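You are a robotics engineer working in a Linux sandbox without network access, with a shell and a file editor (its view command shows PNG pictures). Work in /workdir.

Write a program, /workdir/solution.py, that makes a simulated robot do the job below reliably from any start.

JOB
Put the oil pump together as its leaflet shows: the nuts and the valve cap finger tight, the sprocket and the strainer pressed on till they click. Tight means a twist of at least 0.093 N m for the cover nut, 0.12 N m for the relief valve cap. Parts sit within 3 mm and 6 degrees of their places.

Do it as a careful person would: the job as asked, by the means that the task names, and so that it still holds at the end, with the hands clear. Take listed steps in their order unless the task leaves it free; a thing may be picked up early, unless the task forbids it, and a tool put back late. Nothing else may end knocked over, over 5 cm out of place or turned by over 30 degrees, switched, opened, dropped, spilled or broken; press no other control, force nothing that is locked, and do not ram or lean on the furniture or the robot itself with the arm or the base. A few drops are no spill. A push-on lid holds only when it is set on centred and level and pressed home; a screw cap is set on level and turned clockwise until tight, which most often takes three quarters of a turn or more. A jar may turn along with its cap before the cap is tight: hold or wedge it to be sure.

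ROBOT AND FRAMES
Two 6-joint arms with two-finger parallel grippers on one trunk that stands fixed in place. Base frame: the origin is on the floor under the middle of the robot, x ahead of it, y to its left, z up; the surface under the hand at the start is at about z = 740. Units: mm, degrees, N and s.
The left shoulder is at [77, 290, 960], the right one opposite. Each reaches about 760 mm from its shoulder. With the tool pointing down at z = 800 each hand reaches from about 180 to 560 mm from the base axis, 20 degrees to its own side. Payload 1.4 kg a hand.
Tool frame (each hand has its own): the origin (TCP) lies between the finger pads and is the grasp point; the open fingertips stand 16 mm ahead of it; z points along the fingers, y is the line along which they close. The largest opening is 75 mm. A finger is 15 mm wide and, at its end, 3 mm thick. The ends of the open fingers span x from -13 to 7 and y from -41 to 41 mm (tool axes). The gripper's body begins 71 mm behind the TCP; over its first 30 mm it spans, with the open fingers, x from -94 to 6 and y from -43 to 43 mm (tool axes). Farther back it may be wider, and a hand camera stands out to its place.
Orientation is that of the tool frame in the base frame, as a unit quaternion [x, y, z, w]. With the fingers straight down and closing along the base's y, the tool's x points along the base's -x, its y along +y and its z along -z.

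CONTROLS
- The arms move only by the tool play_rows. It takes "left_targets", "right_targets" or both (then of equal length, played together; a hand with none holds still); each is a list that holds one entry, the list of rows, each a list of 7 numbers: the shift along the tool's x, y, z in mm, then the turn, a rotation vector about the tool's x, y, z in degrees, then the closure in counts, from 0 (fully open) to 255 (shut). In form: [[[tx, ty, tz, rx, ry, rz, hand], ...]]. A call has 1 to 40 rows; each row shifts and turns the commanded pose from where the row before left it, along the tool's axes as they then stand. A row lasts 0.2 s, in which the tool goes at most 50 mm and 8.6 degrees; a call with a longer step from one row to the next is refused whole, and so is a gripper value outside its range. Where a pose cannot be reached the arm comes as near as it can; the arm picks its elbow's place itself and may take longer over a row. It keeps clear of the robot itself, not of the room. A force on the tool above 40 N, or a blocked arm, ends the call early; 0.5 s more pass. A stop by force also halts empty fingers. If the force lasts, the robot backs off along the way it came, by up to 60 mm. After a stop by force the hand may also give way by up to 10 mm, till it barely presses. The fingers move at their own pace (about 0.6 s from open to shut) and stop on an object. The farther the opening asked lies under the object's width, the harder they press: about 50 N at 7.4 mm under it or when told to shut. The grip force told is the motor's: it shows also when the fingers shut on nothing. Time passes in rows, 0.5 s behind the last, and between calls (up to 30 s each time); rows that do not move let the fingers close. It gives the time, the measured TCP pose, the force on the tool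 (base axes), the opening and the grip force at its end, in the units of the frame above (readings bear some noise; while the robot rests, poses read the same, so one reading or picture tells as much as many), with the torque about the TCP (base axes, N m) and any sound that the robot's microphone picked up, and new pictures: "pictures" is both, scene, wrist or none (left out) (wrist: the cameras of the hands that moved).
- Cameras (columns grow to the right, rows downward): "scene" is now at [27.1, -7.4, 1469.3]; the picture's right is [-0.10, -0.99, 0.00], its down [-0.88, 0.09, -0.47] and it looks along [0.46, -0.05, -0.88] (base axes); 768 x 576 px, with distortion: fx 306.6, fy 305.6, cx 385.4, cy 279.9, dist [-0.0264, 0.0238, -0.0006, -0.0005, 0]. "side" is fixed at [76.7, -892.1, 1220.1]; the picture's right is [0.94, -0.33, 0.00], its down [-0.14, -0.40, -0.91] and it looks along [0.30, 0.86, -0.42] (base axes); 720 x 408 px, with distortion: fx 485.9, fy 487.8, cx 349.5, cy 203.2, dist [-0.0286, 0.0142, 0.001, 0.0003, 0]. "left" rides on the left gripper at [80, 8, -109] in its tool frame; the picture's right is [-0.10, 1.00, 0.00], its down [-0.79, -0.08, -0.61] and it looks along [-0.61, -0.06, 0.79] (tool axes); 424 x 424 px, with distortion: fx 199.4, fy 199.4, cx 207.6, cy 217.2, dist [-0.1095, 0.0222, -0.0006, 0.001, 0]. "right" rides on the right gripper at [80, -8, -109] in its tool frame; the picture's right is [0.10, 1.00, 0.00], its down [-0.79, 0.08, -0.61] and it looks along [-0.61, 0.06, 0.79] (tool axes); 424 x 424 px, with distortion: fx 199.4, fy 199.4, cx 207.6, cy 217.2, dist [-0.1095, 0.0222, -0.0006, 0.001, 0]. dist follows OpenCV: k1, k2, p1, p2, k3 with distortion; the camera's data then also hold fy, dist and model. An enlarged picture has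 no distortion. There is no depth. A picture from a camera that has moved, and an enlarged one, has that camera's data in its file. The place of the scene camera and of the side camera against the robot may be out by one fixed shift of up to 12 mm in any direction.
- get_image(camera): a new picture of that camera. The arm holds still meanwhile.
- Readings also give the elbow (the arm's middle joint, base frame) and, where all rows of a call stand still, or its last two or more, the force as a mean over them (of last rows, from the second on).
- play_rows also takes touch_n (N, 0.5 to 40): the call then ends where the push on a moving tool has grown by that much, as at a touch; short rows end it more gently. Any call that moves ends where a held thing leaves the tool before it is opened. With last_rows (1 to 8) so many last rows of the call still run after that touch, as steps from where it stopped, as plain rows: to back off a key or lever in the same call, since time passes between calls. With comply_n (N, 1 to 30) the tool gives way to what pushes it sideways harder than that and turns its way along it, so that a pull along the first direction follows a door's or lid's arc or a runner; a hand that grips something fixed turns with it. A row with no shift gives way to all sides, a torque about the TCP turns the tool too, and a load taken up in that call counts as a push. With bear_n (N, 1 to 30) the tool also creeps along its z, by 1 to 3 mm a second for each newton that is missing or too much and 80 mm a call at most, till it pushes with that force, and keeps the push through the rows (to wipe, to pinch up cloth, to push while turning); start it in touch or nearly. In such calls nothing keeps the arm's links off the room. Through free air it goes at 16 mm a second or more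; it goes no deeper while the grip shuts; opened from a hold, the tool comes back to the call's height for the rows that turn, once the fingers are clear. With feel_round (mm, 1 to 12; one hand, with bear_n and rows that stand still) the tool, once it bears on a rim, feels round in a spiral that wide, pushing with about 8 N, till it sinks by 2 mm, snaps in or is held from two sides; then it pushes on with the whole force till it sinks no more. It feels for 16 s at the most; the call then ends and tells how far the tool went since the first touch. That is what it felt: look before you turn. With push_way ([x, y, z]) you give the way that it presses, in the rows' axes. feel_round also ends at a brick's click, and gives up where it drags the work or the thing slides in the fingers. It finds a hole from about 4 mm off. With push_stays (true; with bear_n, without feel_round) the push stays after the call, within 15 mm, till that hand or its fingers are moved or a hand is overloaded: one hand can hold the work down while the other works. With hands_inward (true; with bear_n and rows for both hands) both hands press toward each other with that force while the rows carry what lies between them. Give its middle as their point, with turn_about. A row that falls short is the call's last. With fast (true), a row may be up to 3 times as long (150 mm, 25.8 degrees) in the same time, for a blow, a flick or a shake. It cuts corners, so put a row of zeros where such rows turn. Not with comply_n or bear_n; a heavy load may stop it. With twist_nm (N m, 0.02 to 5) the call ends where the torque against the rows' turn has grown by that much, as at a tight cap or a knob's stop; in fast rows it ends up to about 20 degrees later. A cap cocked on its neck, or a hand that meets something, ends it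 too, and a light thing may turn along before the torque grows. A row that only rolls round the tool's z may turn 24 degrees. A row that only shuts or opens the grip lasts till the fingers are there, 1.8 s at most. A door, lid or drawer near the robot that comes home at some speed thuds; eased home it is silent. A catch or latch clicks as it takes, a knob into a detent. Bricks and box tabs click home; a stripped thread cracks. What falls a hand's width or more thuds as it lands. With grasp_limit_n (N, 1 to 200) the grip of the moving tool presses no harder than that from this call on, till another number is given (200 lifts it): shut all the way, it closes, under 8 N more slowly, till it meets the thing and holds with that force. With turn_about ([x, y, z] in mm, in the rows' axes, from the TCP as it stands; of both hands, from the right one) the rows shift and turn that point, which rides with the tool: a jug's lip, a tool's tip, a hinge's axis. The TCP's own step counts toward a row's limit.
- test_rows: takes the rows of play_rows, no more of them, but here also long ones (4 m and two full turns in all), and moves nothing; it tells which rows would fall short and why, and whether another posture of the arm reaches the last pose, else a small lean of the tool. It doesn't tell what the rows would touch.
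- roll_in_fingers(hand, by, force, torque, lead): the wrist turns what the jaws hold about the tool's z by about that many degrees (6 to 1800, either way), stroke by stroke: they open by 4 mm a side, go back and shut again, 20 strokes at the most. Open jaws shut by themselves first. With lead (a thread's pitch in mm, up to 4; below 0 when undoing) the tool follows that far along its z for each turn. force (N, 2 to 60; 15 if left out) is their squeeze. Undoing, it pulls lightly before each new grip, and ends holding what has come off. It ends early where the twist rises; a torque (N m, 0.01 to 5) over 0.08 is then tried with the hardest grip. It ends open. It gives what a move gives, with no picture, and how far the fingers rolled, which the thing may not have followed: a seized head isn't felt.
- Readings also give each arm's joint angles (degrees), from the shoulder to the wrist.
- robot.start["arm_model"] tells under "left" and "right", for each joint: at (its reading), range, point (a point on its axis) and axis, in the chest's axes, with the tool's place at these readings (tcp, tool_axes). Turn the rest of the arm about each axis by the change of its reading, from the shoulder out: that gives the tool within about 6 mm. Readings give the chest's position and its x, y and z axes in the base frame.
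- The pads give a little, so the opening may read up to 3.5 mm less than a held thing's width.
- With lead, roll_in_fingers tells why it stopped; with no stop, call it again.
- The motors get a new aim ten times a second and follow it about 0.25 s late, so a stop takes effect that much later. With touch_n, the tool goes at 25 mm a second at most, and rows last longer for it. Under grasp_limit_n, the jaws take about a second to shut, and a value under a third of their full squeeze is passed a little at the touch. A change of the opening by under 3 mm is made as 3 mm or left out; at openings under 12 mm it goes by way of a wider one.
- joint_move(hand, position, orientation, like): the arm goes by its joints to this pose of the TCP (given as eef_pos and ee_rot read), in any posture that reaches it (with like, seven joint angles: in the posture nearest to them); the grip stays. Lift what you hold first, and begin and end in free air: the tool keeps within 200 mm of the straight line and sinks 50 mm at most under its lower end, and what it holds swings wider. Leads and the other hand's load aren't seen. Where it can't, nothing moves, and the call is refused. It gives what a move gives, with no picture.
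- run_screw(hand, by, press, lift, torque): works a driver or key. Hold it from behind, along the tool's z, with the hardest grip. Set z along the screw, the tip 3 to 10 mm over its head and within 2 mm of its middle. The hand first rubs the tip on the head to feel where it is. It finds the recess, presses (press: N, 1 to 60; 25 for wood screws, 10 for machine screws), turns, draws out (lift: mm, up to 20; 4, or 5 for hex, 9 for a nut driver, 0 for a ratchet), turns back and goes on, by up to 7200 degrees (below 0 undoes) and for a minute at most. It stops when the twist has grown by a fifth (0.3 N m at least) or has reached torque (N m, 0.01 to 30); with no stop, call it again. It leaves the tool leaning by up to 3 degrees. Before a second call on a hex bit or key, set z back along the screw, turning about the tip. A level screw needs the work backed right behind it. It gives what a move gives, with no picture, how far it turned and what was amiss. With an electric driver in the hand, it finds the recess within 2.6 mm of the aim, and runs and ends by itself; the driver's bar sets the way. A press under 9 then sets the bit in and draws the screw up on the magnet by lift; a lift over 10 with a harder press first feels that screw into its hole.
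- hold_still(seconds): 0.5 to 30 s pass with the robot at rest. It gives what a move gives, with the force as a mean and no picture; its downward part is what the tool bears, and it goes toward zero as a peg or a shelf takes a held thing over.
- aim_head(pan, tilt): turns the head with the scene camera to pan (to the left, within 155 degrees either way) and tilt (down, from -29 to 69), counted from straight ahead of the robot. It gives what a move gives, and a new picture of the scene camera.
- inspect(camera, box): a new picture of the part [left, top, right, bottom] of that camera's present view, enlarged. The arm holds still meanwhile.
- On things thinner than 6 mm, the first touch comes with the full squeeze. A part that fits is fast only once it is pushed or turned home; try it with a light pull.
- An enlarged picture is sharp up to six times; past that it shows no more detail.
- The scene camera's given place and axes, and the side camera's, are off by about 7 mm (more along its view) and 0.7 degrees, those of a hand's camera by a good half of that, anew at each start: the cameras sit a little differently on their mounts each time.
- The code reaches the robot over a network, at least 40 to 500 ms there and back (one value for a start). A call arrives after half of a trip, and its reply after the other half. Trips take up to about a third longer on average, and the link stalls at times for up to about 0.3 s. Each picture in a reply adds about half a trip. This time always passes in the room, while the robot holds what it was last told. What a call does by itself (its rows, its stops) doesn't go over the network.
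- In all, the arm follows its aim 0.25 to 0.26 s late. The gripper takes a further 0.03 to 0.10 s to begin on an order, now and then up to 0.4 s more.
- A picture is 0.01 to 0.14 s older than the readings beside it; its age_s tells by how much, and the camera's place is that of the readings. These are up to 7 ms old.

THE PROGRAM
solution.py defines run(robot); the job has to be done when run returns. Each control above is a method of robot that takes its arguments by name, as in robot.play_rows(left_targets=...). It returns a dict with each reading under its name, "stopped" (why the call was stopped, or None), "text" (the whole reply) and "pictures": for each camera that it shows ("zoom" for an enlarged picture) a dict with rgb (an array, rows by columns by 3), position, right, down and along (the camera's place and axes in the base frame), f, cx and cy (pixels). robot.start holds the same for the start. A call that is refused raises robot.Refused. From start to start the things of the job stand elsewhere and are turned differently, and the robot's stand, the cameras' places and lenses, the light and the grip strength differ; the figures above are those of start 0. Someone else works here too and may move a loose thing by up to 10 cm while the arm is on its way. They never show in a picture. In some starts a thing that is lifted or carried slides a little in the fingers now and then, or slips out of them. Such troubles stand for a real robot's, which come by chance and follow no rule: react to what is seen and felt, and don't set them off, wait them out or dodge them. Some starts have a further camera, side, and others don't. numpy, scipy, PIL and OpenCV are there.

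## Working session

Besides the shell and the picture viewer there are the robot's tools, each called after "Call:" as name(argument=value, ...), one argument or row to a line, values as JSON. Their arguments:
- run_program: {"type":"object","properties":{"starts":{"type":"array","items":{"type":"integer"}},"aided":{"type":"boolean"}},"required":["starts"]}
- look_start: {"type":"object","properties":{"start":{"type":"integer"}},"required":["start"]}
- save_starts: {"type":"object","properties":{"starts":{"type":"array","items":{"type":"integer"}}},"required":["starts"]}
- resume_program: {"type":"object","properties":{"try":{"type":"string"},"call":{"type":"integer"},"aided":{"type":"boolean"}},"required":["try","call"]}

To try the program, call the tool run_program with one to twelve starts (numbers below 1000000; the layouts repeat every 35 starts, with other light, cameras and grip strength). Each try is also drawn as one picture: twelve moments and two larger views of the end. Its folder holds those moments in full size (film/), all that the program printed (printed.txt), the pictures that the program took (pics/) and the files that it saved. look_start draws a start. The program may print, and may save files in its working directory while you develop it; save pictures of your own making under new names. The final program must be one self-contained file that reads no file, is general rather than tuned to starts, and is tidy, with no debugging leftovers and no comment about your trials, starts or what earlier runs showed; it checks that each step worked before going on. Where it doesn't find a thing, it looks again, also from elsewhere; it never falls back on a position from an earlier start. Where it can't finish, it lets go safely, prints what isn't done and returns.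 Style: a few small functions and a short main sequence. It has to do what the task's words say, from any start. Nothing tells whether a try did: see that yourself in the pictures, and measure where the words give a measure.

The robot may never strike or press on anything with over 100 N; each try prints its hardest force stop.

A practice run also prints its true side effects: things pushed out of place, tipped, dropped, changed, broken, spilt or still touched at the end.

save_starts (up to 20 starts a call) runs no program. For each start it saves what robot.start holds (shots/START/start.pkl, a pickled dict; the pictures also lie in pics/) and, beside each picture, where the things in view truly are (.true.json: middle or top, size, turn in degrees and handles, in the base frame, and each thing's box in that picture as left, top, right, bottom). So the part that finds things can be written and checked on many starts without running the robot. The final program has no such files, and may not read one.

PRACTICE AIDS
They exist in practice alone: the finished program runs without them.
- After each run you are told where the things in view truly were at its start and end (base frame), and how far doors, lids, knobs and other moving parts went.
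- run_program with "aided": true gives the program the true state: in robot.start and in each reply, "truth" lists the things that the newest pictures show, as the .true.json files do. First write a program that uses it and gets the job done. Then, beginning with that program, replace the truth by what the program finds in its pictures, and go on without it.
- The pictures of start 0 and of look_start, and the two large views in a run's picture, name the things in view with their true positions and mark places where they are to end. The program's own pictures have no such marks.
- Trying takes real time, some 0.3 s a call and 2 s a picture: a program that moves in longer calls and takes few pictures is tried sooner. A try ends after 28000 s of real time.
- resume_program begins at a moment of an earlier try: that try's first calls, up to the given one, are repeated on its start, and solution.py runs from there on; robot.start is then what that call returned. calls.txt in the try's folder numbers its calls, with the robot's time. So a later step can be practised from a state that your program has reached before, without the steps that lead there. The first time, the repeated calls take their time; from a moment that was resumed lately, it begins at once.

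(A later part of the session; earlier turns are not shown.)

```bash
cd /workdir; ls; ls dev; wc -l src/*.py solution.py; diff -r /tmp/src_v1 src
```

```text
dev
pics
runs
shots
solution.py
src
start0
Gbody.pkl
ba0.py
base0.py
bl.py
build.py
cal1.pkl
cal1.py
cal10.py
cal2.py
cal3.pkl
cal3.py
cal4.py
cal5.pkl
cal5.py
cal6.py
cal7.pkl
cal7.py
cal8.pkl
cal8.py
cal9.py
d_aid.py
d_collect.py
d_drag.py
d_e1.py
d_e2.py
d_e3.py
d_fr.py
d_grip.py
d_log.py
d_run.py
drift.py
ds.py
e_f1.py
e_f2.py
e_f3.py
e_f4.py
e_f5.py
e_f6.py
e_f7.py
ed.py
exs.py
final_v1.py
fing.pkl
free.py
fric.py
geo2.py
geo3.py
geo_body.py
georef.py
lay.py
lb.py
lg.py
lib.py
mock.py
mont.py
mos.py
mounts.pkl
parts.pkl
pick.py
plot.py
raw1.py
s1.txt
s2.txt
says.py
showlog.py
stiff.py
study.py
study2.py
study3.py
study4.py
study5.py
sv1.py
sv2.py
t.py
t_cock.py
t_drop.py
t_high.py
t_lean.py
t_reg.py
t_turn.py
t_up.py
t_up2.py
thr.py
v.png
v1.png
vis0.py
why.py
    86 src/10_geom.py
   125 src/20_shapes.py
   113 src/25_parts.py
   210 src/30_view.py
   230 src/40_arm.py
   221 src/50_plan.py
   184 src/55_find.py
    85 src/60_calibrate.py
   609 src/70_skills.py
    54 src/90_main.py
  1877 solution.py
  3794 total
diff -r /tmp/src_v1/55_find.py src/55_find.py
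125,129c125,128
< def recognise(view, kind, pixel, reach, others, mask, credit=-1):
<     """How a part that shows in the mask, within reach mm of a pixel, most likely rests: (score, pose).
<     Its edges count, and its colour for no less than the credit; past 0.7 it is there."""
<     shape, part, found = kind.shape, view.crop(pixel, 1.3 * kind.shape.size + 2 * reach + 10), []
<     tilts = [way * tilt for tilt in kind.tilts + kind.propped for way in ((1, -1) if tilt % 180 else (1,))]
---
> def resting(view, kind, tilts, pixel, reach, others, mask, credit):
>     """Yields (score, pose) for the likeliest way in which a part rests at each tilt on each support."""
>     shape, part = kind.shape, view.crop(pixel, 1.3 * kind.shape.size + 2 * reach + 10)
>     tilts = [way * tilt for tilt in tilts for way in ((1, -1) if tilt % 180 else (1,))]
143c142,160
<         found.append((edges + colour + 2 * min(edges - 0.25, colour - 0.2, 0) - unlikely, pose))
---
>         yield edges + colour + 2 * min(edges - 0.25, colour - 0.2, 0) - unlikely, pose
> 
> 
> def leans(relief, kind, pose):
>     """Whether a part at a pose has something to lean on."""
>     points = apply(pose, kind.shape.points)
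>     return relief.above(relief.near, np.eye(4), points[points[:, 2] > points[:, 2].min() + 5]) < 3
> 
> 
> def recognise(view, kind, pixel, reach, others, mask, credit=-1, thorough=False):
>     """How a part that shows in the mask, within reach mm of a pixel, most likely rests: (score, pose).
>     Its edges count, and its colour for no less than the credit; past 0.7 it is there.
>     A thorough look also tries how it might lean on the others, if no usual way fits well."""
>     evidence = pixel, reach, others, mask, credit
>     found = list(resting(view, kind, kind.tilts + kind.propped, *evidence))
>     if thorough and 0.2 < max(score for score, _ in found) < 1.15:
>         relief = Relief(others)
>         found += [(score - 0.1, pose) for score, pose in resting(view, kind, range(12, 130, 12), *evidence)
>                   if leans(relief, kind, pose)]
147c164
< def find_parts(view, wanted, known, area):
---
> def find_parts(view, wanted, known, area, thorough=False):
160c177
<                         tried[key] = recognise(view, kind, pixels.mean(0), reach, known, mask)
---
>                         tried[key] = recognise(view, kind, pixels.mean(0), reach, known, mask, -1, thorough)
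diff -r /tmp/src_v1/70_skills.py src/70_skills.py
122,123c122,123
<         sides_only = unit(view.eye - thing.middle)[2] < 0.6  # they take on the table's colour
<         score, pose = recognise(view, kind, view.pixels(thing.middle), 20, others, mask, 0.35 if sides_only else 0.2)
---
>         credit = 0.35 if unit(view.eye - thing.middle)[2] < 0.6 else 0.2  # its sides take on the table's colour
>         score, pose = recognise(view, kind, view.pixels(thing.middle), 20, others, mask, credit, True)
153c153
<             for thing in find_parts(view, [kind], bench.things, past_fingers(view, arm)):
---
>             for thing in find_parts(view, [kind], bench.things, past_fingers(view, arm), True):
279a280,287
> def put_aside(bench, thing):
>     """Moves a thing to a free spot."""
>     for transfer in shifts(bench, thing)[:1]:
>         take(bench, transfer)
>         return set_down(bench, transfer.arm, matched(transfer.goal, transfer.goal @ transfer.grasp @ thing.held))
>     raise Trouble(f"no way was found to take the {thing.kind.name} away")
> 
> 
457a466,477
> def cocked(bench, place, thing):
>     """Whether a part is seen leaning on the start of its thread.  If so, its pose is corrected."""
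>     start = bench.body.pose @ place.at(place.release)
>     arm = bench.overlook(apply(start, thing.kind.shape.points[::20]), 170, bench.screens(thing), 70)
>     start = sight_body(bench, arm, place) @ place.at(place.release)
>     view = arm.look(start[:3, 3], 2 * thing.kind.shape.size + 10, bench.screens(thing))
>     guesses = [T for way, lean in product(spin(2, np.arange(0, 360, 30)), spin(1, (14, 28, 42)))
>                for T in thing.kind.variants(start @ way @ lean, 3)]
>     score, thing.pose = view.locate(thing.kind.shape, guesses, 4, (2, 2, 1, 6, 6, 15), keep=8)
>     return score > 0.5 and tilt_of(thing.pose) > 8
> 
> 
468c488
<     If it is not in its place after all, it counts as loose again."""
---
>     If it is not in its place after all, it counts as loose again; if it is cocked, it is taken off."""
477a498,499
>         if place.lead and cocked(bench, place, thing):
>             put_aside(bench, thing)
```

```bash
cd /workdir; cat src/55_find.py
```

```text
# ---------------------------------------------------------------- finding things

def stitched(tiles):
    """Pieces enlarged views of one camera together to a picture of the table as seen from above."""
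    eye, scale = tiles[0].eye, 1.5
    picture = dict(position=eye, right=(0, -1, 0), down=(-1, 0, 0), along=(0, 0, -1), f=scale * (eye[2] - TABLE_Z),
                   cx=scale * (720 - eye[1]), cy=scale * (860 - eye[0]), rgb=np.zeros((1155, 2370, 3), np.uint8))
    whole = View(picture)
    weights = np.zeros(whole.extent[::-1], np.float32)
    for tile in tiles:
        corners = np.float32(box(0, 1, 0, 1) * tile.extent)
        warp = cv2.getPerspectiveTransform(corners, np.float32(whole.pixels(eye + tile.rays(corners) * 1000)))
        weight = np.minimum.outer(*(np.bartlett(n) * n for n in tile.extent[::-1])).astype(np.float32) ** 2
        weight = cv2.warpPerspective(weight, warp, whole.extent)
        rgb = cv2.warpPerspective(tile.rgb, warp, whole.extent, None, cv2.INTER_CUBIC, cv2.BORDER_REPLICATE)
        whole.rgb[:] = cv2.blendLinear(whole.rgb, rgb, weights, weight)
        weights += weight
    return whole


def overview(robot):
    wide = View(robot.aim_head(pan=0, tilt=60)["pictures"]["scene"])
    boxes = [wide.box((x, y, TABLE_Z + 10), wide.extent * wide.focal[0] / 1300)
             for x in (300, 600) for y in (-660, -330, 0, 330, 600)]
    return stitched([View(robot.inspect(camera="scene", box=part)["pictures"]["zoom"]) for part in boxes])


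def patches(mask, least, gap=3):
    """The pixels of each patch of the mask that has at least so many, the largest first.  Gaps are bridged."""
    mask = cv2.morphologyEx(mask.astype(np.uint8), cv2.MORPH_OPEN, np.ones((3, 3)))
    _, labels, boxes, _ = cv2.connectedComponentsWithStats(cv2.dilate(mask, np.ones((gap, gap))))
    labels *= mask
    found = [np.argwhere(labels[y:y + h, x:x + w] == k)[:, ::-1] + (x, y)
             for k, (x, y, w, h, _) in enumerate(boxes) if k]
    return sorted((pixels for pixels in found if len(pixels) >= least), key=len, reverse=True)


def find_table(view):
    """The outline of the table's top, in pixels, and the mask of it."""
    for pixels in patches(view.colours["table"], 100000)[:1]:
        hull = cv2.convexHull(pixels.astype(np.int32))
        return hull[:, 0], cv2.fillConvexPoly(np.zeros(view.extent[::-1], np.uint8), hull, 1) > 0
    raise Trouble("the table is not found")


def lying_over(view, pixels, z):
    """Two opposite frames on the table that lie along the rectangle which the pixels outline at a height."""
    corners = cv2.boxPoints(cv2.minAreaRect(np.float32(view.on_level(pixels, TABLE_Z + z)[:, :2])))
    long = max(corners[1] - corners[0], corners[2] - corners[1], key=norm)
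    return frame((*corners.mean(0), TABLE_Z)) @ spin(2, np.degrees(np.arctan2(long[1], long[0])) + np.array([0, 180]))


def find_body(view, area, before):
    """The body's pose, found by its blue base.  Unless it was seen before, its height and tilt are fitted too."""
    for pixels in patches(view.colours["blue"] & area, 6000, 65)[:3]:
        ways = lying_over(view, pixels, 8)
        if before is None:
            guesses, slack = [T for way in ways for T in view.depths(way, 15, 3)], (15, 15, 15, 1.5, 1.5, 8)
        else:
            guesses, slack = [way for way in ways if way[:3, 0] @ before[:3, 0] > 0] + [before], RESTING
        score, pose = view.crop(pixels.mean(0), 460).locate(BODY.shape, guesses, 20, slack, keep=6, rough=10)
        if score > (0.4 if before is None else 0.3):
            return pose
    raise Trouble("the pump body is not found")


def find_boards(view, area):
    """The wooden boards."""
    found = []
    for pixels in patches(view.colours["wood"] & area, 6000, 15)[:3]:
        part, guesses = view.crop(pixels.mean(0), 360), lying_over(view, pixels, 15)[:1]
        fits = [(*part.locate(kind.shape, guesses, 25, RESTING, rough=10), kind) for kind in (GEAR_BOARD, VALVE_BOARD)]
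        _, pose, kind = max(fits, key=lambda fit: fit[0])
        found.append(Thing(kind, pose))
    return found


def find_leaflet(view, area):
    """The leaflet, found by its white paper: it stands on the edge that faces the camera."""
    for pixels in patches(view.colours["white"] & area, 20000, 9)[:1]:
        corners = cv2.approxPolyDP(cv2.convexHull(np.float32(view.on_level(pixels, TABLE_Z)[:, :2])), 8, True)[:, 0]
        sides = np.roll(corners, -1, 0) - corners
        inward = sides[:, ::-1] * (-1, 1)
        k = np.argmax((inward * unit(corners + sides / 2 - view.eye[:2])).sum(1))
        near, far = sorted((corners[k], corners[k] + sides[k]), key=lambda corner: abs(corner[1]))
        middle = near + 210 * unit(far - near) + 97 * unit(inward[k])
        return [Thing(LEAFLET, frame((*middle, TABLE_Z), (0, 0, np.degrees(np.arctan2(inward[k, 1], inward[k, 0])))))]
    return []


def find_car(table):
    """The car, which is parked along the table's left edge."""
    corners = cv2.approxPolyDP(cv2.convexHull(table), 12, True)[:, 0]
    sides = corners - np.roll(corners, -1, 0)
    ways = np.degrees(np.arctan2(sides[:, 1], sides[:, 0]))
    k = np.argmin(abs(wrap(ways + 20)) + 360 * (norm(sides, axis=1) < 150))
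    return Thing(CAR, frame((*corners[k] - sides[k], TABLE_Z), (0, 0, ways[k])))


def unexplained(view, colour, things):
    """The pixels of a colour that none of the things accounts for.  The body is grey above its base."""
    solids = [(thing.kind.shape.prisms[thing.kind is BODY:], thing.pose) for thing in things
              if colour == ("grey" if thing.kind is BODY else thing.kind.colour)]
    return view.colours[colour] & ~view.covered(solids, 2.5 * view.scale(view.on_level(view.extent / 2, TABLE_Z)))


def likeness(view, kind, pose, mask):
    """How well a part at a pose fills a patch of the mask, and no more than that: 1 at best."""
    inside, rim, around = (view.covered([(kind.shape.prisms, pose)], margin * view.scale(pose[:3, 3]))
                           for margin in (0, 1.5, 5))
    count = np.count_nonzero
    return count(mask & inside) / (count(inside) + 1) - count(mask & around & ~rim) / (count(around & ~rim) + 1)


def supports(view, kind, pixel, things):
    """The heights of the broad tops, and of holes in them, on which a part that shows at a pixel may rest."""
    tops = [(thing.pose, prism) for thing in things for prism in thing.kind.shape.prisms
            if prism.top is not None and np.ptp(prism.outline, axis=0).min() > 60]
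    return [T[2, 3] + prism.z1 - sunk for T, prism in tops for sunk in (0, 9)[:1 + (kind.grip[1] > 9)]
            if (abs(apply(inv(T), view.on_level(pixel, T[2, 3] + prism.z1 + 10))[:2]) < prism.outline.max(0) + 10).all()]


def resting(view, kind, tilts, pixel, reach, others, mask, credit):
    """Yields (score, pose) for the likeliest way in which a part rests at each tilt on each support."""
    shape, part = kind.shape, view.crop(pixel, 1.3 * kind.shape.size + 2 * reach + 10)
    tilts = [way * tilt for tilt in tilts for way in ((1, -1) if tilt % 180 else (1,))]
    for tilt, height in product(tilts, [TABLE_Z] + supports(view, kind, pixel, others)):
        guesses = [frame(view.on_level(pixel, middle[2] + height) - middle) @ T
                   for T in kind.stances(tilt) for middle in [apply(T, shape.middle)]]
        lean, perched = 3 if tilt % 180 else 0.1, height > TABLE_Z
        slack = (15, 15, 1 + 1.5 * perched, lean, lean, 15)
        edges, pose = part.locate(shape, guesses, reach, slack, keep=2)
        if lean > 1:
            middle = apply(pose, shape.middle)
            guesses = [turned_about(T, middle, (0, 0, yaw))
                       for T in kind.variants(pose, 3) for yaw in (0, -5, 5, -10, 10)]
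            edges, pose = part.locate(shape, guesses, 4, slack, keep=2)
        colour = max(likeness(view, kind, pose, mask), credit)
        unlikely = 0.04 * perched + abs(tilt) / 2000 + 0.16 * (tilt == 180)
        yield edges + colour + 2 * min(edges - 0.25, colour - 0.2, 0) - unlikely, pose


def leans(relief, kind, pose):
    """Whether a part at a pose has something to lean on."""
    points = apply(pose, kind.shape.points)
    return relief.above(relief.near, np.eye(4), points[points[:, 2] > points[:, 2].min() + 5]) < 3


def recognise(view, kind, pixel, reach, others, mask, credit=-1, thorough=False):
    """How a part that shows in the mask, within reach mm of a pixel, most likely rests: (score, pose).
    Its edges count, and its colour for no less than the credit; past 0.7 it is there.
    A thorough look also tries how it might lean on the others, if no usual way fits well."""
    evidence = pixel, reach, others, mask, credit
    found = list(resting(view, kind, kind.tilts + kind.propped, *evidence))
    if thorough and 0.2 < max(score for score, _ in found) < 1.15:
        relief = Relief(others)
        found += [(score - 0.1, pose) for score, pose in resting(view, kind, range(12, 130, 12), *evidence)
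                  if leans(relief, kind, pose)]
    return max(found, key=lambda found: found[0])


def find_parts(view, wanted, known, area, thorough=False):
    """Looks for the wanted kinds in an area of the view, the clearest first.  Returns the things found."""
    wanted, found, tried = list(wanted), [], {}
    while wanted:
        offers = []
        for colour in {kind.colour for kind in wanted}:
            mask = area & unexplained(view, colour, known + found)
            for pixels in patches(mask, 60):
                extent = 2 * cv2.minEnclosingCircle(cv2.convexHull(np.float32(view.on_level(pixels, TABLE_Z)[:, :2])))[1]
                for kind in {kind for kind in wanted if kind.colour == colour and 0.35 < extent / kind.shape.size < 4}:
                    key = kind, len(pixels), *pixels[0]
                    reach = 4 + kind.shape.size / 6 + abs(extent - kind.shape.size) / 2
                    if key not in tried:
                        tried[key] = recognise(view, kind, pixels.mean(0), reach, known, mask, -1, thorough)
                    offers.append((*tried[key], kind))
        score, pose, kind = max(offers, key=lambda offer: offer[0], default=(0, None, None))
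        if score < 0.65:
            break
        found.append(Thing(kind, pose))
        wanted.remove(kind)
    return found
```

```bash
cd /workdir; sed -n 1,330p src/70_skills.py
```

```text
# ---------------------------------------------------------------- the bench

PARTS = (DRIVE, IDLER, COVER, NUT, NUT, NUT, PLUNGER, SPRING, CAP, SPROCKET, STRAINER)


class Bench:
    """The arms and what is known of the table and the things on it."""

    def __init__(self, robot):
        self.robot, self.arms = robot, [Arm(robot, "left"), Arm(robot, "right")]
        self.body, self.things, self.fixtures, self.table = None, [], [PLATFORM], None
        self.correction = np.eye(4)  # of the scene camera's given frame
        self.whim = 0  # how much chance has a say in the choice of grasps and viewpoints

    @property
    def fitted(self):
        return [thing for thing in self.things if thing.fitted]

    def besides(self, thing):
        return [other for other in self.things if other is not thing]

    def relief(self, without=None):
        return Relief(self.fixtures + self.besides(without))

    def screens(self, thing):
        """The solids that may hide some of a thing."""
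        return [EAVES] + [other.solid for other in self.besides(thing) if other.gap(thing) < 90]

    def park(self, *arms):
        for arm in arms:
            if abs(arm.q - arm.parking).max() > 3:
                travel(arm, arm.parking, self.relief())

    def move(self, arm, q):
        """Takes an arm to joint angles, once the other is out of its way."""
        self.park(*(other for other in self.arms if other is not arm))
        travel(arm, q, self.relief(arm.load))

    def hover(self, arm, tool, height):
        """Brings the tool over a pose, as near to that height above it as the arm reaches.
        Beside a taller thing it comes straight down from above that."""
        heights = np.r_[height:height + 80:5, height:height / 4:-3]
        tools = np.array([backed(tool, h) for h in heights])
        fit, room = leeway(arm.solve(tools)) > 0, self.relief(arm.load).headroom(tools, riders(arm))
        if not fit.any():
            raise Trouble(f"the {arm.name} arm cannot reach that far")
        top = heights[fit][room[fit].clip(None, 0).argmax()]
        self.move(arm, arm.solve(backed(tool, top)))
        if top > height + 5:
            arm.approach([backed(tool, h) for h in np.linspace(top - 5, height, 2 + int((top - height) / 25))])

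    def overlook(self, points, distance, screens=(), slant=0):
        """Brings a hand's camera above some points, slant mm aside, to where the screens hide few of them.
        Returns its arm."""
        relief, middle, offers = self.relief(), points.mean(0), []
        for arm in self.arms:
            postures, eyes = viewpoints(arm, middle, relief, (distance, distance + 150), 15)
            costs = abs(norm(eyes[:, :2], axis=1) - slant) + eyes[:, 2] / 3 + norm(postures - arm.q, axis=1) / 8
            order = np.argsort(costs)
            offers += [(costs[k] + 500 * blocked(screens, points, middle + eyes[k]).mean(), arm, postures[k])
                       for k in (*order[:3], *order[3:600:15])]
        if not offers:
            raise Trouble("no hand's camera can be brought to see that place")
        _, arm, q = min(offers, key=lambda offer: offer[0] + 20 * self.whim * RANDOM.random())
        self.move(arm, q)
        if arm.closure:
            arm.open_to(OPEN)
        return arm


def place_body(bench, view, area):
    """Finds the body.  At first sight it also sets the scene camera right, for it stands level on the table."""
    pose = find_body(view, area, bench.body and bench.body.pose)
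    level = frame((*pose[:2, 3], TABLE_Z), (0, 0, yaw_of(pose)))
    if bench.body is None:
        bench.body, bench.correction = Thing(BODY, level), level @ inv(pose)
        view.camera = bench.correction @ view.camera
    elif norm(twist(inv(bench.body.pose) @ level) * (1, 1, 1, 2, 2, 2)) > 3:
        shift = level @ inv(bench.body.pose)
        for thing in bench.body, *bench.fitted:
            thing.pose = shift @ thing.pose
        for arm in bench.arms:
            arm.calibrated = False


def survey(bench):
    """Finds the body and everything around it with the scene camera, with the arms turned aside."""
    bench.park(*bench.arms)
    for arm in bench.arms:
        arm.play(eased([arm.q, arm.parking * (2, 1, 1, 1, 1, 1)]))
    view = overview(bench.robot)
    bench.park(*bench.arms)
    view.camera = bench.correction @ view.camera
    outline, area = find_table(view)
    area &= ~view.covered([PLATFORM.solid], 15)
    leaflets = find_leaflet(view, area)
    area &= ~view.covered([thing.solid for thing in leaflets])
    place_body(bench, view, area)
    bench.table = np.float32(view.on_level(outline, TABLE_Z)[:, :2])
    bench.fixtures = [PLATFORM, find_car(bench.table), *leaflets]
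    known = [bench.body, *bench.fitted, *find_boards(view, area)]
    view.screens = [thing.solid for thing in (PLATFORM, *known)]
    wanted = list(PARTS)
    for thing in bench.fitted:
        wanted.remove(thing.kind)
    bench.things = known + find_parts(view, wanted, known, area)


def past_fingers(view, arm):
    return ~view.covered([(fingers(arm.width), arm.pose)], 8)


def examine(bench, thing):
    """Looks closely at how a part rests, and at what stands next to it.  Returns whether it is there."""
    kind, others = thing.kind, bench.besides(thing)
    for slant in 0, 90:
        arm = bench.overlook(thing.points[::20], 170 + kind.shape.size / 2, bench.screens(thing), slant)
        view = arm.look(thing.middle, kind.shape.size + 80, bench.screens(thing))
        mask = past_fingers(view, arm) & unexplained(view, kind.colour, others)
        credit = 0.35 if unit(view.eye - thing.middle)[2] < 0.6 else 0.2  # its sides take on the table's colour
        score, pose = recognise(view, kind, view.pixels(thing.middle), 20, others, mask, credit, True)
        if score > 0.7:
            break
    else:
        return False
    thing.pose = pose
    for other in others:
        if other is not bench.body and not other.fitted and norm(other.middle - thing.middle) < 200:
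            view.screens[1:] = bench.screens(other)
            score, pose = view.locate(other.kind.shape, [other.pose], 6, (3, 3, 0.01, 0.01, 0.01, 1), keep=1)
            other.pose = pose if score > 0.4 else other.pose
    return True


def hideouts(bench):
    """Where to look for a part: behind and at the known things first, then all over the table,
    whose near side may have been hidden by the robot."""
    big = [thing.middle[:2] for thing in bench.things if thing.kind.grip is None]
    leaning = [thing.middle[:2] for thing in bench.things if thing.kind.propped and tilt_of(thing.pose) > 10]
    grid = [np.array((x, y)) for x, y in product(range(70, 800, 160), range(-800, 801, 160))
            if max(cv2.pointPolygonTest(bench.table, (x + 240 * hidden, y), True) for hidden in (0, abs(y) > 450)) > -60]
    return [np.array([*p, TABLE_Z]) for p in [p + 50 * unit(p) for p in big] + leaning + sorted(grid, key=norm)]


def search(bench, kind):
    """Looks for a part with the hands' cameras."""
    for point in hideouts(bench):
        with suppress(Trouble):
            arm = bench.overlook(point[None], 220)
            view = arm.look(point, 280, [thing.solid for thing in bench.things + bench.fixtures])
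            for thing in find_parts(view, [kind], bench.things, past_fingers(view, arm), True):
                bench.things.append(thing)
                if examine(bench, thing):
                    return thing
                bench.things.remove(thing)
    raise Trouble(f"the {kind.name} is not found")


# ---------------------------------------------------------------- handling

def end_on(view, T, shape):
    """Whether a long shape is seen along its axis, which hides how it leans."""
    return shape.size > 60 and abs(unit(view.eye - apply(T, shape.middle)) @ T[:3, 2]) > 0.955


def spot(bench, arm, thing):
    """Corrects a resting thing's pose to where the hand's camera sees it from here."""
    shape = thing.kind.shape
    view = arm.look(thing.middle, shape.size + 20, bench.screens(thing))
    upright = abs(thing.pose[2, 2]) > 0.998
    fixed = not upright and end_on(view, thing.pose, shape)
    lean = 0.2 if upright or fixed else 3
    slack, shown = (15, 15, 1, lean, lean, 0.2 if fixed else 15), view.shows(shape, thing.pose)
    score, pose = view.locate(shape, thing.kind.variants(thing.pose), 10 if shown > 0.6 else 4, slack)
    if score > 0.28 and shown > 0.3:
        thing.pose = pose
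    elif shown > 0.6:
        raise Trouble(f"the {thing.kind.name} is not where it was")


def regard(bench, arm):
    """Looks at the thing in the hand and corrects how it is held."""
    thing = arm.load
    shape, thing.pose = thing.kind.shape, arm.pose @ thing.held
    view = arm.look(thing.middle, shape.size + 16, bench.screens(thing))
    lean = 0.1 if end_on(view, thing.pose, shape) else 3
    slack, axes = (3, 1, 1, min(lean, 1), lean, lean), arm.pose[:3, :3]
    score, pose = view.locate(shape, view.depths(thing.pose, 4, 3), 6, slack, axes, level=False)
    if score < 0.45:
        slid = [turned_about(T, apply(arm.pose, PINCH), angle * axes[:, 1])
                for T in view.depths(thing.pose, 8, 5) for angle in (0, -7, 7, -15, 15)]
        second = view.locate(shape, slid, 12, slack, axes, level=False)
        score, pose = second if second[0] > score + 0.05 else (score, pose)
    clear = view.shows(shape, thing.pose) > 0.45
    if arm.width < 4 or clear and score < 0.24:
        raise Trouble(f"the {thing.kind.name} is not seen in the hand")
    if clear:
        thing.pose, thing.held = pose, inv(arm.pose) @ pose


def nearest_grasp(thing, grip, tool):
    """The tool's pose, of all that hold a thing at a grip, which comes nearest to a given one."""
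    tools = thing.pose @ grasps(thing, grip, 3).reshape(-1, 4, 4)
    return tools[np.argmax((tools[:, :3, :3] * tool[:3, :3]).sum((1, 2)))]


def clasp(arm, thing, grip):
    """Shuts the jaws on a thing, which centres it and lays it flat against the pads."""
    x, z, width = grip
    arm.open_to(0, grasp_limit_n=thing.kind.squeeze)
    if abs(arm.width - width) > 5:
        raise Trouble(f"the fingers missed the {thing.kind.name}")
    held = inv(arm.pose) @ thing.pose
    point, axis = apply(held, (x, 0, z)), held[:3, 2]
    held = frame((0, -point[1], 0)) @ turned_about(held, point, np.degrees(np.cross(axis, unit(axis * (1, 0, 1)))))
    arm.load, thing.held = thing, held @ spin(2, askew(thing.kind, inv(held)))


def release(arm):
    """Lets go of the held thing where it is."""
    arm.load.pose, arm.load = arm.pose @ arm.load.held, None
    arm.ease()
    arm.open_to(arm.width + 2 * GAP + 1)


def close_in(arm, tool, heights):
    """Lowers the open jaws to a grasp."""
    arm.approach([backed(tool, height) for height in heights])
    for _ in range(4):
        miss = apply(arm.pose, PINCH) - apply(tool, PINCH)
        if norm(miss) < 2.2 or arm.stopped:
            break
        arm.slide(frame(0.35 * miss) @ tool)
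    if norm(apply(arm.pose, PINCH) - apply(tool, PINCH)) > 5:
        raise Trouble(f"something is in the way of the {arm.name} hand")


def take(bench, transfer):
    """Picks a thing up and lifts it clear of what is around it."""
    arm, thing, tool = transfer.arm, transfer.thing, transfer.thing.pose @ transfer.grasp
    arm.open_to(transfer.grip[2] + 2 * GAP)
    bench.hover(arm, tool, HOVER)
    spot(bench, arm, thing)
    close_in(arm, nearest_grasp(thing, transfer.grip, tool), (18, 8, 0))
    clasp(arm, thing, transfer.grip)
    thing.origin, relief = thing.pose, bench.relief(thing)
    arm.rise(HOVER - min(relief.above(relief.fine, thing.pose, thing.kind.shape.points), 0))
    regard(bench, arm)


def feed(arm, goal, mouth=np.inf):
    """Lowers the held thing to a pose, or till it rests on something.  Above the height
    mouth it is steered over that pose.  Returns by how much it misses the pose."""
    held, rests = arm.load.held, 0
    for _ in range(24):
        pose = arm.pose @ held
        miss, steered, resting = (pose - goal)[:3, 3], pose[2, 3] > mouth - 3, arm.lag > 7
        rests += resting
        if arm.stopped or rests > 4 or (miss[2] < 1 or resting) and not (steered and norm(miss[:2]) > 0.7):
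            break
        step = 0 if resting else np.clip(miss[2], 0, 6 if steered else 10)
        arm.slide(raised(raised(goal, miss[2]) if steered else pose, -step) @ inv(held), 3, held[:3, 3])
    return (arm.pose @ held - goal)[:3, 3]


def set_down(bench, arm, goal):
    """Puts the held thing down at a pose."""
    tool = goal @ inv(arm.load.held)
    bench.hover(arm, tool, HOVER)
    arm.approach([raised(tool, 15), raised(tool, 7)])
    feed(arm, raised(goal, -8), -np.inf)
    thing = arm.load
    release(arm)
    arm.slide(backed(arm.pose, HOVER))
    thing.pose = goal


def put_aside(bench, thing):
    """Moves a thing to a free spot."""
    for transfer in shifts(bench, thing)[:1]:
        take(bench, transfer)
        return set_down(bench, transfer.arm, matched(transfer.goal, transfer.goal @ transfer.grasp @ thing.held))
    raise Trouble(f"no way was found to take the {thing.kind.name} away")


def drag(bench, thing):
    """Draws a squat thing a little nearer, with a fingertip that bears on the rim of its hole."""
    arm = min(bench.arms, key=lambda arm: norm((thing.pose - arm.foot)[:2, 3]))
    (tool, way), expected = pull(arm, thing, bench.relief(thing)), thing.middle
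    arm.open_to(0)
    bench.hover(arm, raised(tool, 20), 15)
    spot(bench, arm, thing)
    tool = frame(thing.middle - expected) @ tool
    arm.approach([raised(tool, height) for height in (20, 10, 3)])
    for u in np.linspace(0, 1, 4):
        arm.push(frame(u * way) @ tool, PINCH, 3.5)
    thing.pose = frame(way / 2) @ thing.pose
    arm.ease()
    arm.rise(HOVER)


# ---------------------------------------------------------------- assembling

TWIST = 0.2


@dataclass(eq=False)
class Place:
    """Where on the body a part goes.  The heights are those of the part's foot: where it first comes
    near anything, where it goes in, as far as the hand takes it, and home.  It fits every period degrees
    from yaw (0: anyhow).  It is screwed home if it has a thread's lead, and pressed home if it clicks."""
    kind: Kind
    x: float
    y: float
    clear: float
    mouth: float
    release: float
    home: float
    period: float = 0
    yaw: float = 0
    lead: float = 0
    clicks: bool = False
    part: Thing = None
    fast: bool = False

    def at(self, z, yaw=0):
        return frame((self.x, self.y, z), (0, 0, self.yaw + yaw))
```

```bash
cd /workdir; sed -n 330,610p src/70_skills.py; cat src/90_main.py
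```

```text
def fetch(bench, thing, place):
    """Picks a part up, by way of a better spot if need be, and holds it over its place.  Returns the arm."""
    goals = np.array([bench.body.pose @ place.at(place.release, yaw) for yaw in np.arange(0, 360, place.period or 10)])
    rise = max(place.clear, DECK_Z) + 20 - place.release
    for _ in range(9):
        if not examine(bench, thing):
            raise Trouble(f"the {thing.kind.name} is not where it was")
        squat = thing.kind in (IDLER, COVER, NUT, SPROCKET) and tilt_of(thing.pose) < 5
        if squat and all(too_far(arm, thing, bench.relief(thing)) for arm in bench.arms):
            drag(bench, thing)
            continue
        transfer, final = plan(bench, thing, goals, place.period > 0, rise, (0, -40, -80) if place.lead else (0,))
        take(bench, transfer)
        arm, held = transfer.arm, transfer.thing.held
        goal = matched(transfer.goal, transfer.goal @ transfer.grasp @ held, place.period * final)
        if final:
            bench.hover(arm, goal @ inv(held), rise)
            return arm
        set_down(bench, arm, goal)
    raise Trouble(f"the {thing.kind.name} could not be brought to its place")


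def sight_body(bench, arm, place):
    """The body's pose as the hand's camera sees it from here."""
    screens = [other.solid for other in bench.things if other.fitted or other is arm.load]
    view = arm.look(apply(bench.body.pose, (0.8 * place.x, place.y, DECK_Z)), 190, screens)
    if view.shows(BODY.shape, bench.body.pose) < 0.08:
        return bench.body.pose
    for slack in 2, 5:
        score, pose = view.locate(BODY.shape, [bench.body.pose], 3 * slack,
                                  np.repeat((slack, slack / 10), 3), level=False)
        if score > 0.3:
            return pose
    raise Trouble("the pump body is not seen")


def aim(bench, arm, place):
    """The pose, as the hand's camera sees it from here, in which the held part stands on the body's level 0."""
    regard(bench, arm)
    return matched(sight_body(bench, arm, place) @ place.at(0), arm.load.pose, place.period)


def start_thread(bench, arm):
    """Gives the held part its first turn, while it rests on its thread; a shorter one if the arm has to stretch."""
    axis, angles = (arm.pose @ arm.load.held)[:3, 3], np.arange(10, 181, 10)
    tools = np.array([turned_about(arm.pose, axis, (0, 0, -angle)) for angle in angles])
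    q, relief = arm.solve(tools), bench.relief(arm.load)
    free = (leeway(q) > 2) & ((q[:, 2] > STRETCHED) | (angles <= 70)) & (relief.above(relief.coarse, tools, PALM) > 0)
    if free[0]:
        arm.swing(axis, -angles[np.cumprod(free).sum() - 1], 2, twist_nm=TWIST)


def astray(bench, arm, place):
    """Whether the held part is seen off its thread.  Otherwise it may have caught and must not be pulled."""
    arm.ease()
    with suppress(Trouble):
        miss = (raised(aim(bench, arm, place), place.release) - arm.load.pose)[:3, 3]
        return norm(miss[:2]) > 4.5 or abs(miss[2]) > 7
    return False


def insert(bench, arm, place):
    """Lets the held part down into its place as far as it goes with a light push."""
    thing, relief = arm.load, bench.relief(arm.load)
    for _ in range(4):
        for heights in (14, 9), (4,):
            base = aim(bench, arm, place)
            arm.approach([raised(base, place.clear + height) @ inv(thing.held) for height in heights], thing.held[:3, 3])
        lowest = 2 - relief.above(relief.fine, base @ inv(thing.held), finger_points(round(arm.width + 2)))
        depth = max(place.release, lowest)
        over = 6 * (lowest < place.release - 2 and (place.home == place.release or place.lead > 0))
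        goal = raised(base, depth - over)
        miss = feed(arm, goal, base[2, 3] + place.mouth)
        for radius in 3, 5:
            if miss[2] - over > 2.5:
                arm.wiggle(radius, radius * 1.5 * (place.period > 0))
                miss = feed(arm, goal)
        down = miss[2] - over <= 2.5 and depth < place.mouth and norm(miss[:2]) < (1.5 if place.lead else 8)
        if down and place.lead:
            start_thread(bench, arm)
            miss = (arm.pose @ thing.held - goal)[:3, 3]
            down = miss[2] - over <= 3 and norm(miss[:2]) < 4 or not astray(bench, arm, place)
        if down:
            return
        arm.ease()
        arm.slide(matched(raised(base, place.clear + 20), arm.pose @ thing.held, place.period) @ inv(thing.held))
        if place.lead:
            arm.swing(base[:3, 3], wrap(yaw_of(thing.pose) - yaw_of(arm.pose @ thing.held) - 90) + 90)
    raise Trouble(f"the {thing.kind.name} does not go into its place")


def press(arm, place):
    """Presses the held part straight down, ever harder.  Returns whether it clicked."""
    tool, arm.clicked, sunk = arm.pose, False, 0
    point = apply(arm.load.held, (0, 0, place.kind.grip[1]))
    for force in range(4, 33, 4):
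        arm.push(raised(tool, -sunk), point, force)
        sunk = apply(tool, point)[2] - apply(arm.pose, point)[2]
        if arm.clicked or arm.stopped or sunk > place.release - place.home + 4 + 0.35 * force:
            break
    return arm.clicked


def put_in(bench, thing, place):
    """Brings a loose part to its place and leaves it there.  Returns the arm."""
    arm = fetch(bench, thing, place)
    try:
        insert(bench, arm, place)
        thing.fitted = True
        place.fast = place.clicks and tilt_of(arm.pose) > 148 and press(arm, place)
        release(arm)
    finally:
        if thing.fitted or arm.width < 4:
            place.part, thing.fitted = thing, True
            thing.pose = matched(bench.body.pose @ place.at(place.home), thing.pose)
    arm.rise(HOVER)
    return arm


def settle(bench, arm, place):
    """Looks how the part sits in its place.  Returns how far it is above home, or None if it is not seen."""
    thing, body = place.part, sight_body(bench, arm, place)
    shape, yaw = thing.kind.shape, yaw_of(inv(body @ place.at(0)) @ thing.pose)
    top = max(place.release, min(place.mouth, place.home + 25)) + 2
    guesses = [T for z in np.arange(place.home, top, 3) for T in thing.kind.variants(body @ place.at(z, yaw), 3)]
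    middle = apply(body @ place.at((place.home + top) / 2), shape.middle)
    view = arm.look(middle, shape.size + 10 + top - place.home, bench.screens(thing))
    score, pose = view.locate(shape, guesses, 1.5, (0.3, 0.3, 3, 1, 1, 8), level=False)
    if score < 0.38 or view.shows(shape, pose) < 0.15:
        return None
    thing.pose = bench.body.pose @ inv(body) @ pose
    return (inv(body) @ pose)[2, 3] - place.home


def cocked(bench, place, thing):
    """Whether a part is seen leaning on the start of its thread.  If so, its pose is corrected."""
    start = bench.body.pose @ place.at(place.release)
    arm = bench.overlook(apply(start, thing.kind.shape.points[::20]), 170, bench.screens(thing), 70)
    start = sight_body(bench, arm, place) @ place.at(place.release)
    view = arm.look(start[:3, 3], 2 * thing.kind.shape.size + 10, bench.screens(thing))
    guesses = [T for way, lean in product(spin(2, np.arange(0, 360, 30)), spin(1, (14, 28, 42)))
               for T in thing.kind.variants(start @ way @ lean, 3)]
    score, thing.pose = view.locate(thing.kind.shape, guesses, 4, (2, 2, 1, 6, 6, 15), keep=8)
    return score > 0.5 and tilt_of(thing.pose) > 8


def in_bore(bench, place):
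    """Whether the part's colour shows down in the valve's bore."""
    mouth = bench.body.pose @ place.at(VALVE_Z)
    view = bench.overlook(mouth[None, :3, 3], 170).look(mouth[:3, 3], 150)
    bore = view.covered([([Prism(0, 0.1, disc(11))], mouth)])
    return view.colours[place.kind.colour][bore].mean() > 0.05


def seated(bench, arm, place):
    """How far the part is above home, seen by an arm that is there, or else from above.
    If it is not in its place after all, it counts as loose again; if it is cocked, it is taken off."""
    thing = place.part
    if place.kind in (PLUNGER, SPRING):
        high = 0 if in_bore(bench, place) or in_bore(bench, place) else None
    else:
        high = arm and settle(bench, arm, place)
        for slant in 70, 110:
            if high is None:
                high = settle(bench, bench.overlook(thing.points[::20], 190, bench.screens(thing), slant), place)
    if high is None:
        if place.lead and cocked(bench, place, thing):
            put_aside(bench, thing)
        place.part, place.fast, thing.fitted = None, False, False
        raise Trouble(f"the {thing.kind.name} is not seen in its place")
    return high


def station(bench, place, lengths):
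    """The arm, and its grasp on the part at home, that suit best for turning the part to that
    grasp through one of the lengths, in degrees.  Returns these three."""
    home, step = Thing(place.kind, bench.body.pose @ place.at(place.home)), 10
    tools = home.pose @ spin(2, np.arange(0, 360, step))[:, None] @ grasps(home, place.kind.grip)[0]
    relief, best = bench.relief(place.part), (np.inf,)
    for arm in bench.arms:
        efforts = effort(arm, tools, place.kind.grip[2], relief)
        for length in lengths:
            costs = np.max([np.roll(efforts, -k, 0) for k in range(length // step + 1)], 0) + 400 / max(length, 60)
            if costs.min() < best[0]:
                best = costs.min(), arm, tools[np.unravel_index(costs.argmin(), costs.shape)], length
    if best[0] == np.inf:
        raise Trouble(f"no way was found to reach the {place.kind.name} in its place")
    return best[1:]


def heading(tool):
    """The direction on the table, in degrees, along which the jaws close."""
    return np.degrees(np.arctan2(tool[1, 1], tool[0, 1]))


def tighten(bench, place, high):
    """Screws a part down, stroke by stroke, till it twice resists the twist at its seat.
    It is at its seat when it is seen there, or near there after the turns that its thread takes."""
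    arm, last, length = station(bench, place, (60, 120, 180))
    thing, axis, tight = place.part, (bench.body.pose @ place.at(0))[:3, 3], 0
    opening = thing.kind.grip[2] + 2 * GAP + 2
    arm.open_to(opening)
    for stroke in range(int(2 * 360 * (place.mouth - place.home) / place.lead / length)):
        angle = (yaw_of(thing.pose) + 90 - heading(last) - 8) % 60 + 8 + (length - 60) * (not tight)
        start = raised(turned_about(last, axis, (0, 0, angle)), high)
        if stroke:
            arm.swing(axis, angle - (heading(arm.pose) - heading(last) + 60) % 360 + 60)
        else:
            bench.hover(arm, start, HOVER)
        close_in(arm, start, (0,) if stroke else (16, 6, 0))
        clasp(arm, thing, thing.kind.grip)
        before = heading(arm.pose)
        arm.swing(axis, -angle, 4 * (place.home + high > place.release - 1), twist_nm=TWIST)
        stopped, turned = arm.stopped, (before - heading(arm.pose) + 20) % 360 - 20
        thing.pose, arm.load = turned_about(thing.pose, axis, (0, 0, heading(arm.pose) - 90 - yaw_of(thing.pose))), None
        arm.open_to(opening)
        seen = settle(bench, arm, place) if stopped or stroke % 2 else None
        high = high - place.lead * turned / 360 if seen is None else seen
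        thing.screwed += place.lead * turned / 360
        down = high < (5 if place.release - thing.screwed < place.home + 1.5 else 1.5)
        tight = tight + 1 if "torque" in str(stopped) and down else 0
        if tight == 2:
            break
    arm.rise(HOVER)
    return tight == 2


def press_again(bench, place, high):
    """Takes a new hold of a part that has not clicked and presses it.  Returns whether it clicked."""
    arm, tool, _ = station(bench, place, (0,))
    arm.open_to(place.kind.grip[2] + 2 * GAP)
    bench.hover(arm, raised(tool, high), HOVER)
    close_in(arm, raised(tool, high), (16, 6, 0))
    clasp(arm, place.part, place.kind.grip)
    clicked = press(arm, place)
    release(arm)
    arm.rise(HOVER)
    return clicked


def choose(bench, place):
    """A loose part for a place: the nearest of its kind.  After trouble, only those seen from close by count."""
    if place.kind is IDLER:
        drive = next(thing for thing in bench.things if thing.kind is DRIVE)
        place.yaw = 22.5 - yaw_of(inv(bench.body.pose) @ drive.pose)
    loose = [thing for thing in bench.things if thing.kind is place.kind and not thing.fitted]
    if bench.whim:
        phantoms = [thing for thing in loose if not examine(bench, thing)]
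        bench.things, loose = ([thing for thing in things if thing not in phantoms] for things in (bench.things, loose))
    return min(loose or [search(bench, place.kind)], key=lambda thing: norm(thing.middle - bench.body.middle))


def mount(bench, place):
    """Puts a part in its place, unless one is there, and makes sure that it is home."""
    arm = None if place.part else put_in(bench, choose(bench, place), place)
    high = seated(bench, arm, place)
    if place.lead:
        place.fast = tighten(bench, place, high)
    elif place.clicks:
        place.fast = place.fast or press_again(bench, place, high)
    else:
        place.fast = high < 2.5
    if not place.fast:
        raise Trouble(f"the {place.kind.name} is not home")


def leaflet():
    """The places, in the order in which they are filled."""
    return [Place(DRIVE, DRIVE_X, 0, 41.3, FLOOR_Z, 16.2, 16.2),
            Place(IDLER, IDLER_X, 0, 51.3, 51.3, 40, FLOOR_Z, period=45),
            Place(COVER, 0, 0, 99.5, 66.5, 52, 52, period=360),
            *(Place(NUT, *stud, STUD_Z, STUD_Z, 67, 60.5, lead=1.25) for stud in STUDS),
            Place(PLUNGER, VALVE_X, 0, VALVE_Z, VALVE_Z, 62, 16),
            Place(SPRING, VALVE_X, 0, 71, 71, 58, 38),
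            Place(CAP, VALVE_X, 0, VALVE_Z, VALVE_Z, 70.5, 66, lead=1.5),
            Place(SPROCKET, DRIVE_X, 0, 99.5, 99.5, 89, 83.3, clicks=True),
            Place(STRAINER, SOCKET_X, 0, SOCKET_Z, SOCKET_Z, 39, 32, clicks=True)]



# ---------------------------------------------------------------- the job

def clear_hands(bench):
    """After trouble: ends any push, puts back what a hand carries, and lifts the hands clear."""
    for arm in bench.arms:
        if abs(arm.q - arm.parking).max() > 5 or arm.load:
            arm.ease()
            if arm.load and arm.width > 4 and not arm.load.fitted:
                with suppress(Trouble):
                    arm.rise(15)
                    set_down(bench, arm, arm.load.origin)
            arm.load = None
            arm.open_to(arm.width + 2 * GAP)
            with suppress(Trouble):
                arm.rise(HOVER)


def prepare(bench):
    """Looks the table over, and calibrates the arms that need it."""
    survey(bench)
    for arm in bench.arms:
        if not arm.calibrated:
            calibrate(arm, bench.body, bench.relief(), [thing.solid for thing in bench.fitted])
            bench.park(arm)
    bench.fixtures[0] = find_platform(bench.arms)


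def fill(bench, place):
    """Fills a place.  After trouble it looks at everything anew and tries again.  Returns whether it worked."""
    for attempt in range(8):
        bench.whim = 2 * max(attempt - 1, 0)
        try:
            if attempt or bench.body is None:
                prepare(bench)
            mount(bench, place)
            return True
        except (Trouble, bench.robot.Refused) as trouble:
            print(f"Attempt {attempt + 1} at the {place.kind.name}: {trouble}.")
            with suppress(Trouble, bench.robot.Refused):
                clear_hands(bench)
    return False


def run(robot):
    bench, places = Bench(robot), leaflet()
    for place in places:
        if not fill(bench, place):
            break
    with suppress(Trouble, robot.Refused):
        bench.park(*bench.arms)
    undone = [place.kind.name for place in places if not place.fast]
    print(f"Not done: {', '.join(undone)}." if undone else "The oil pump is assembled.")
```

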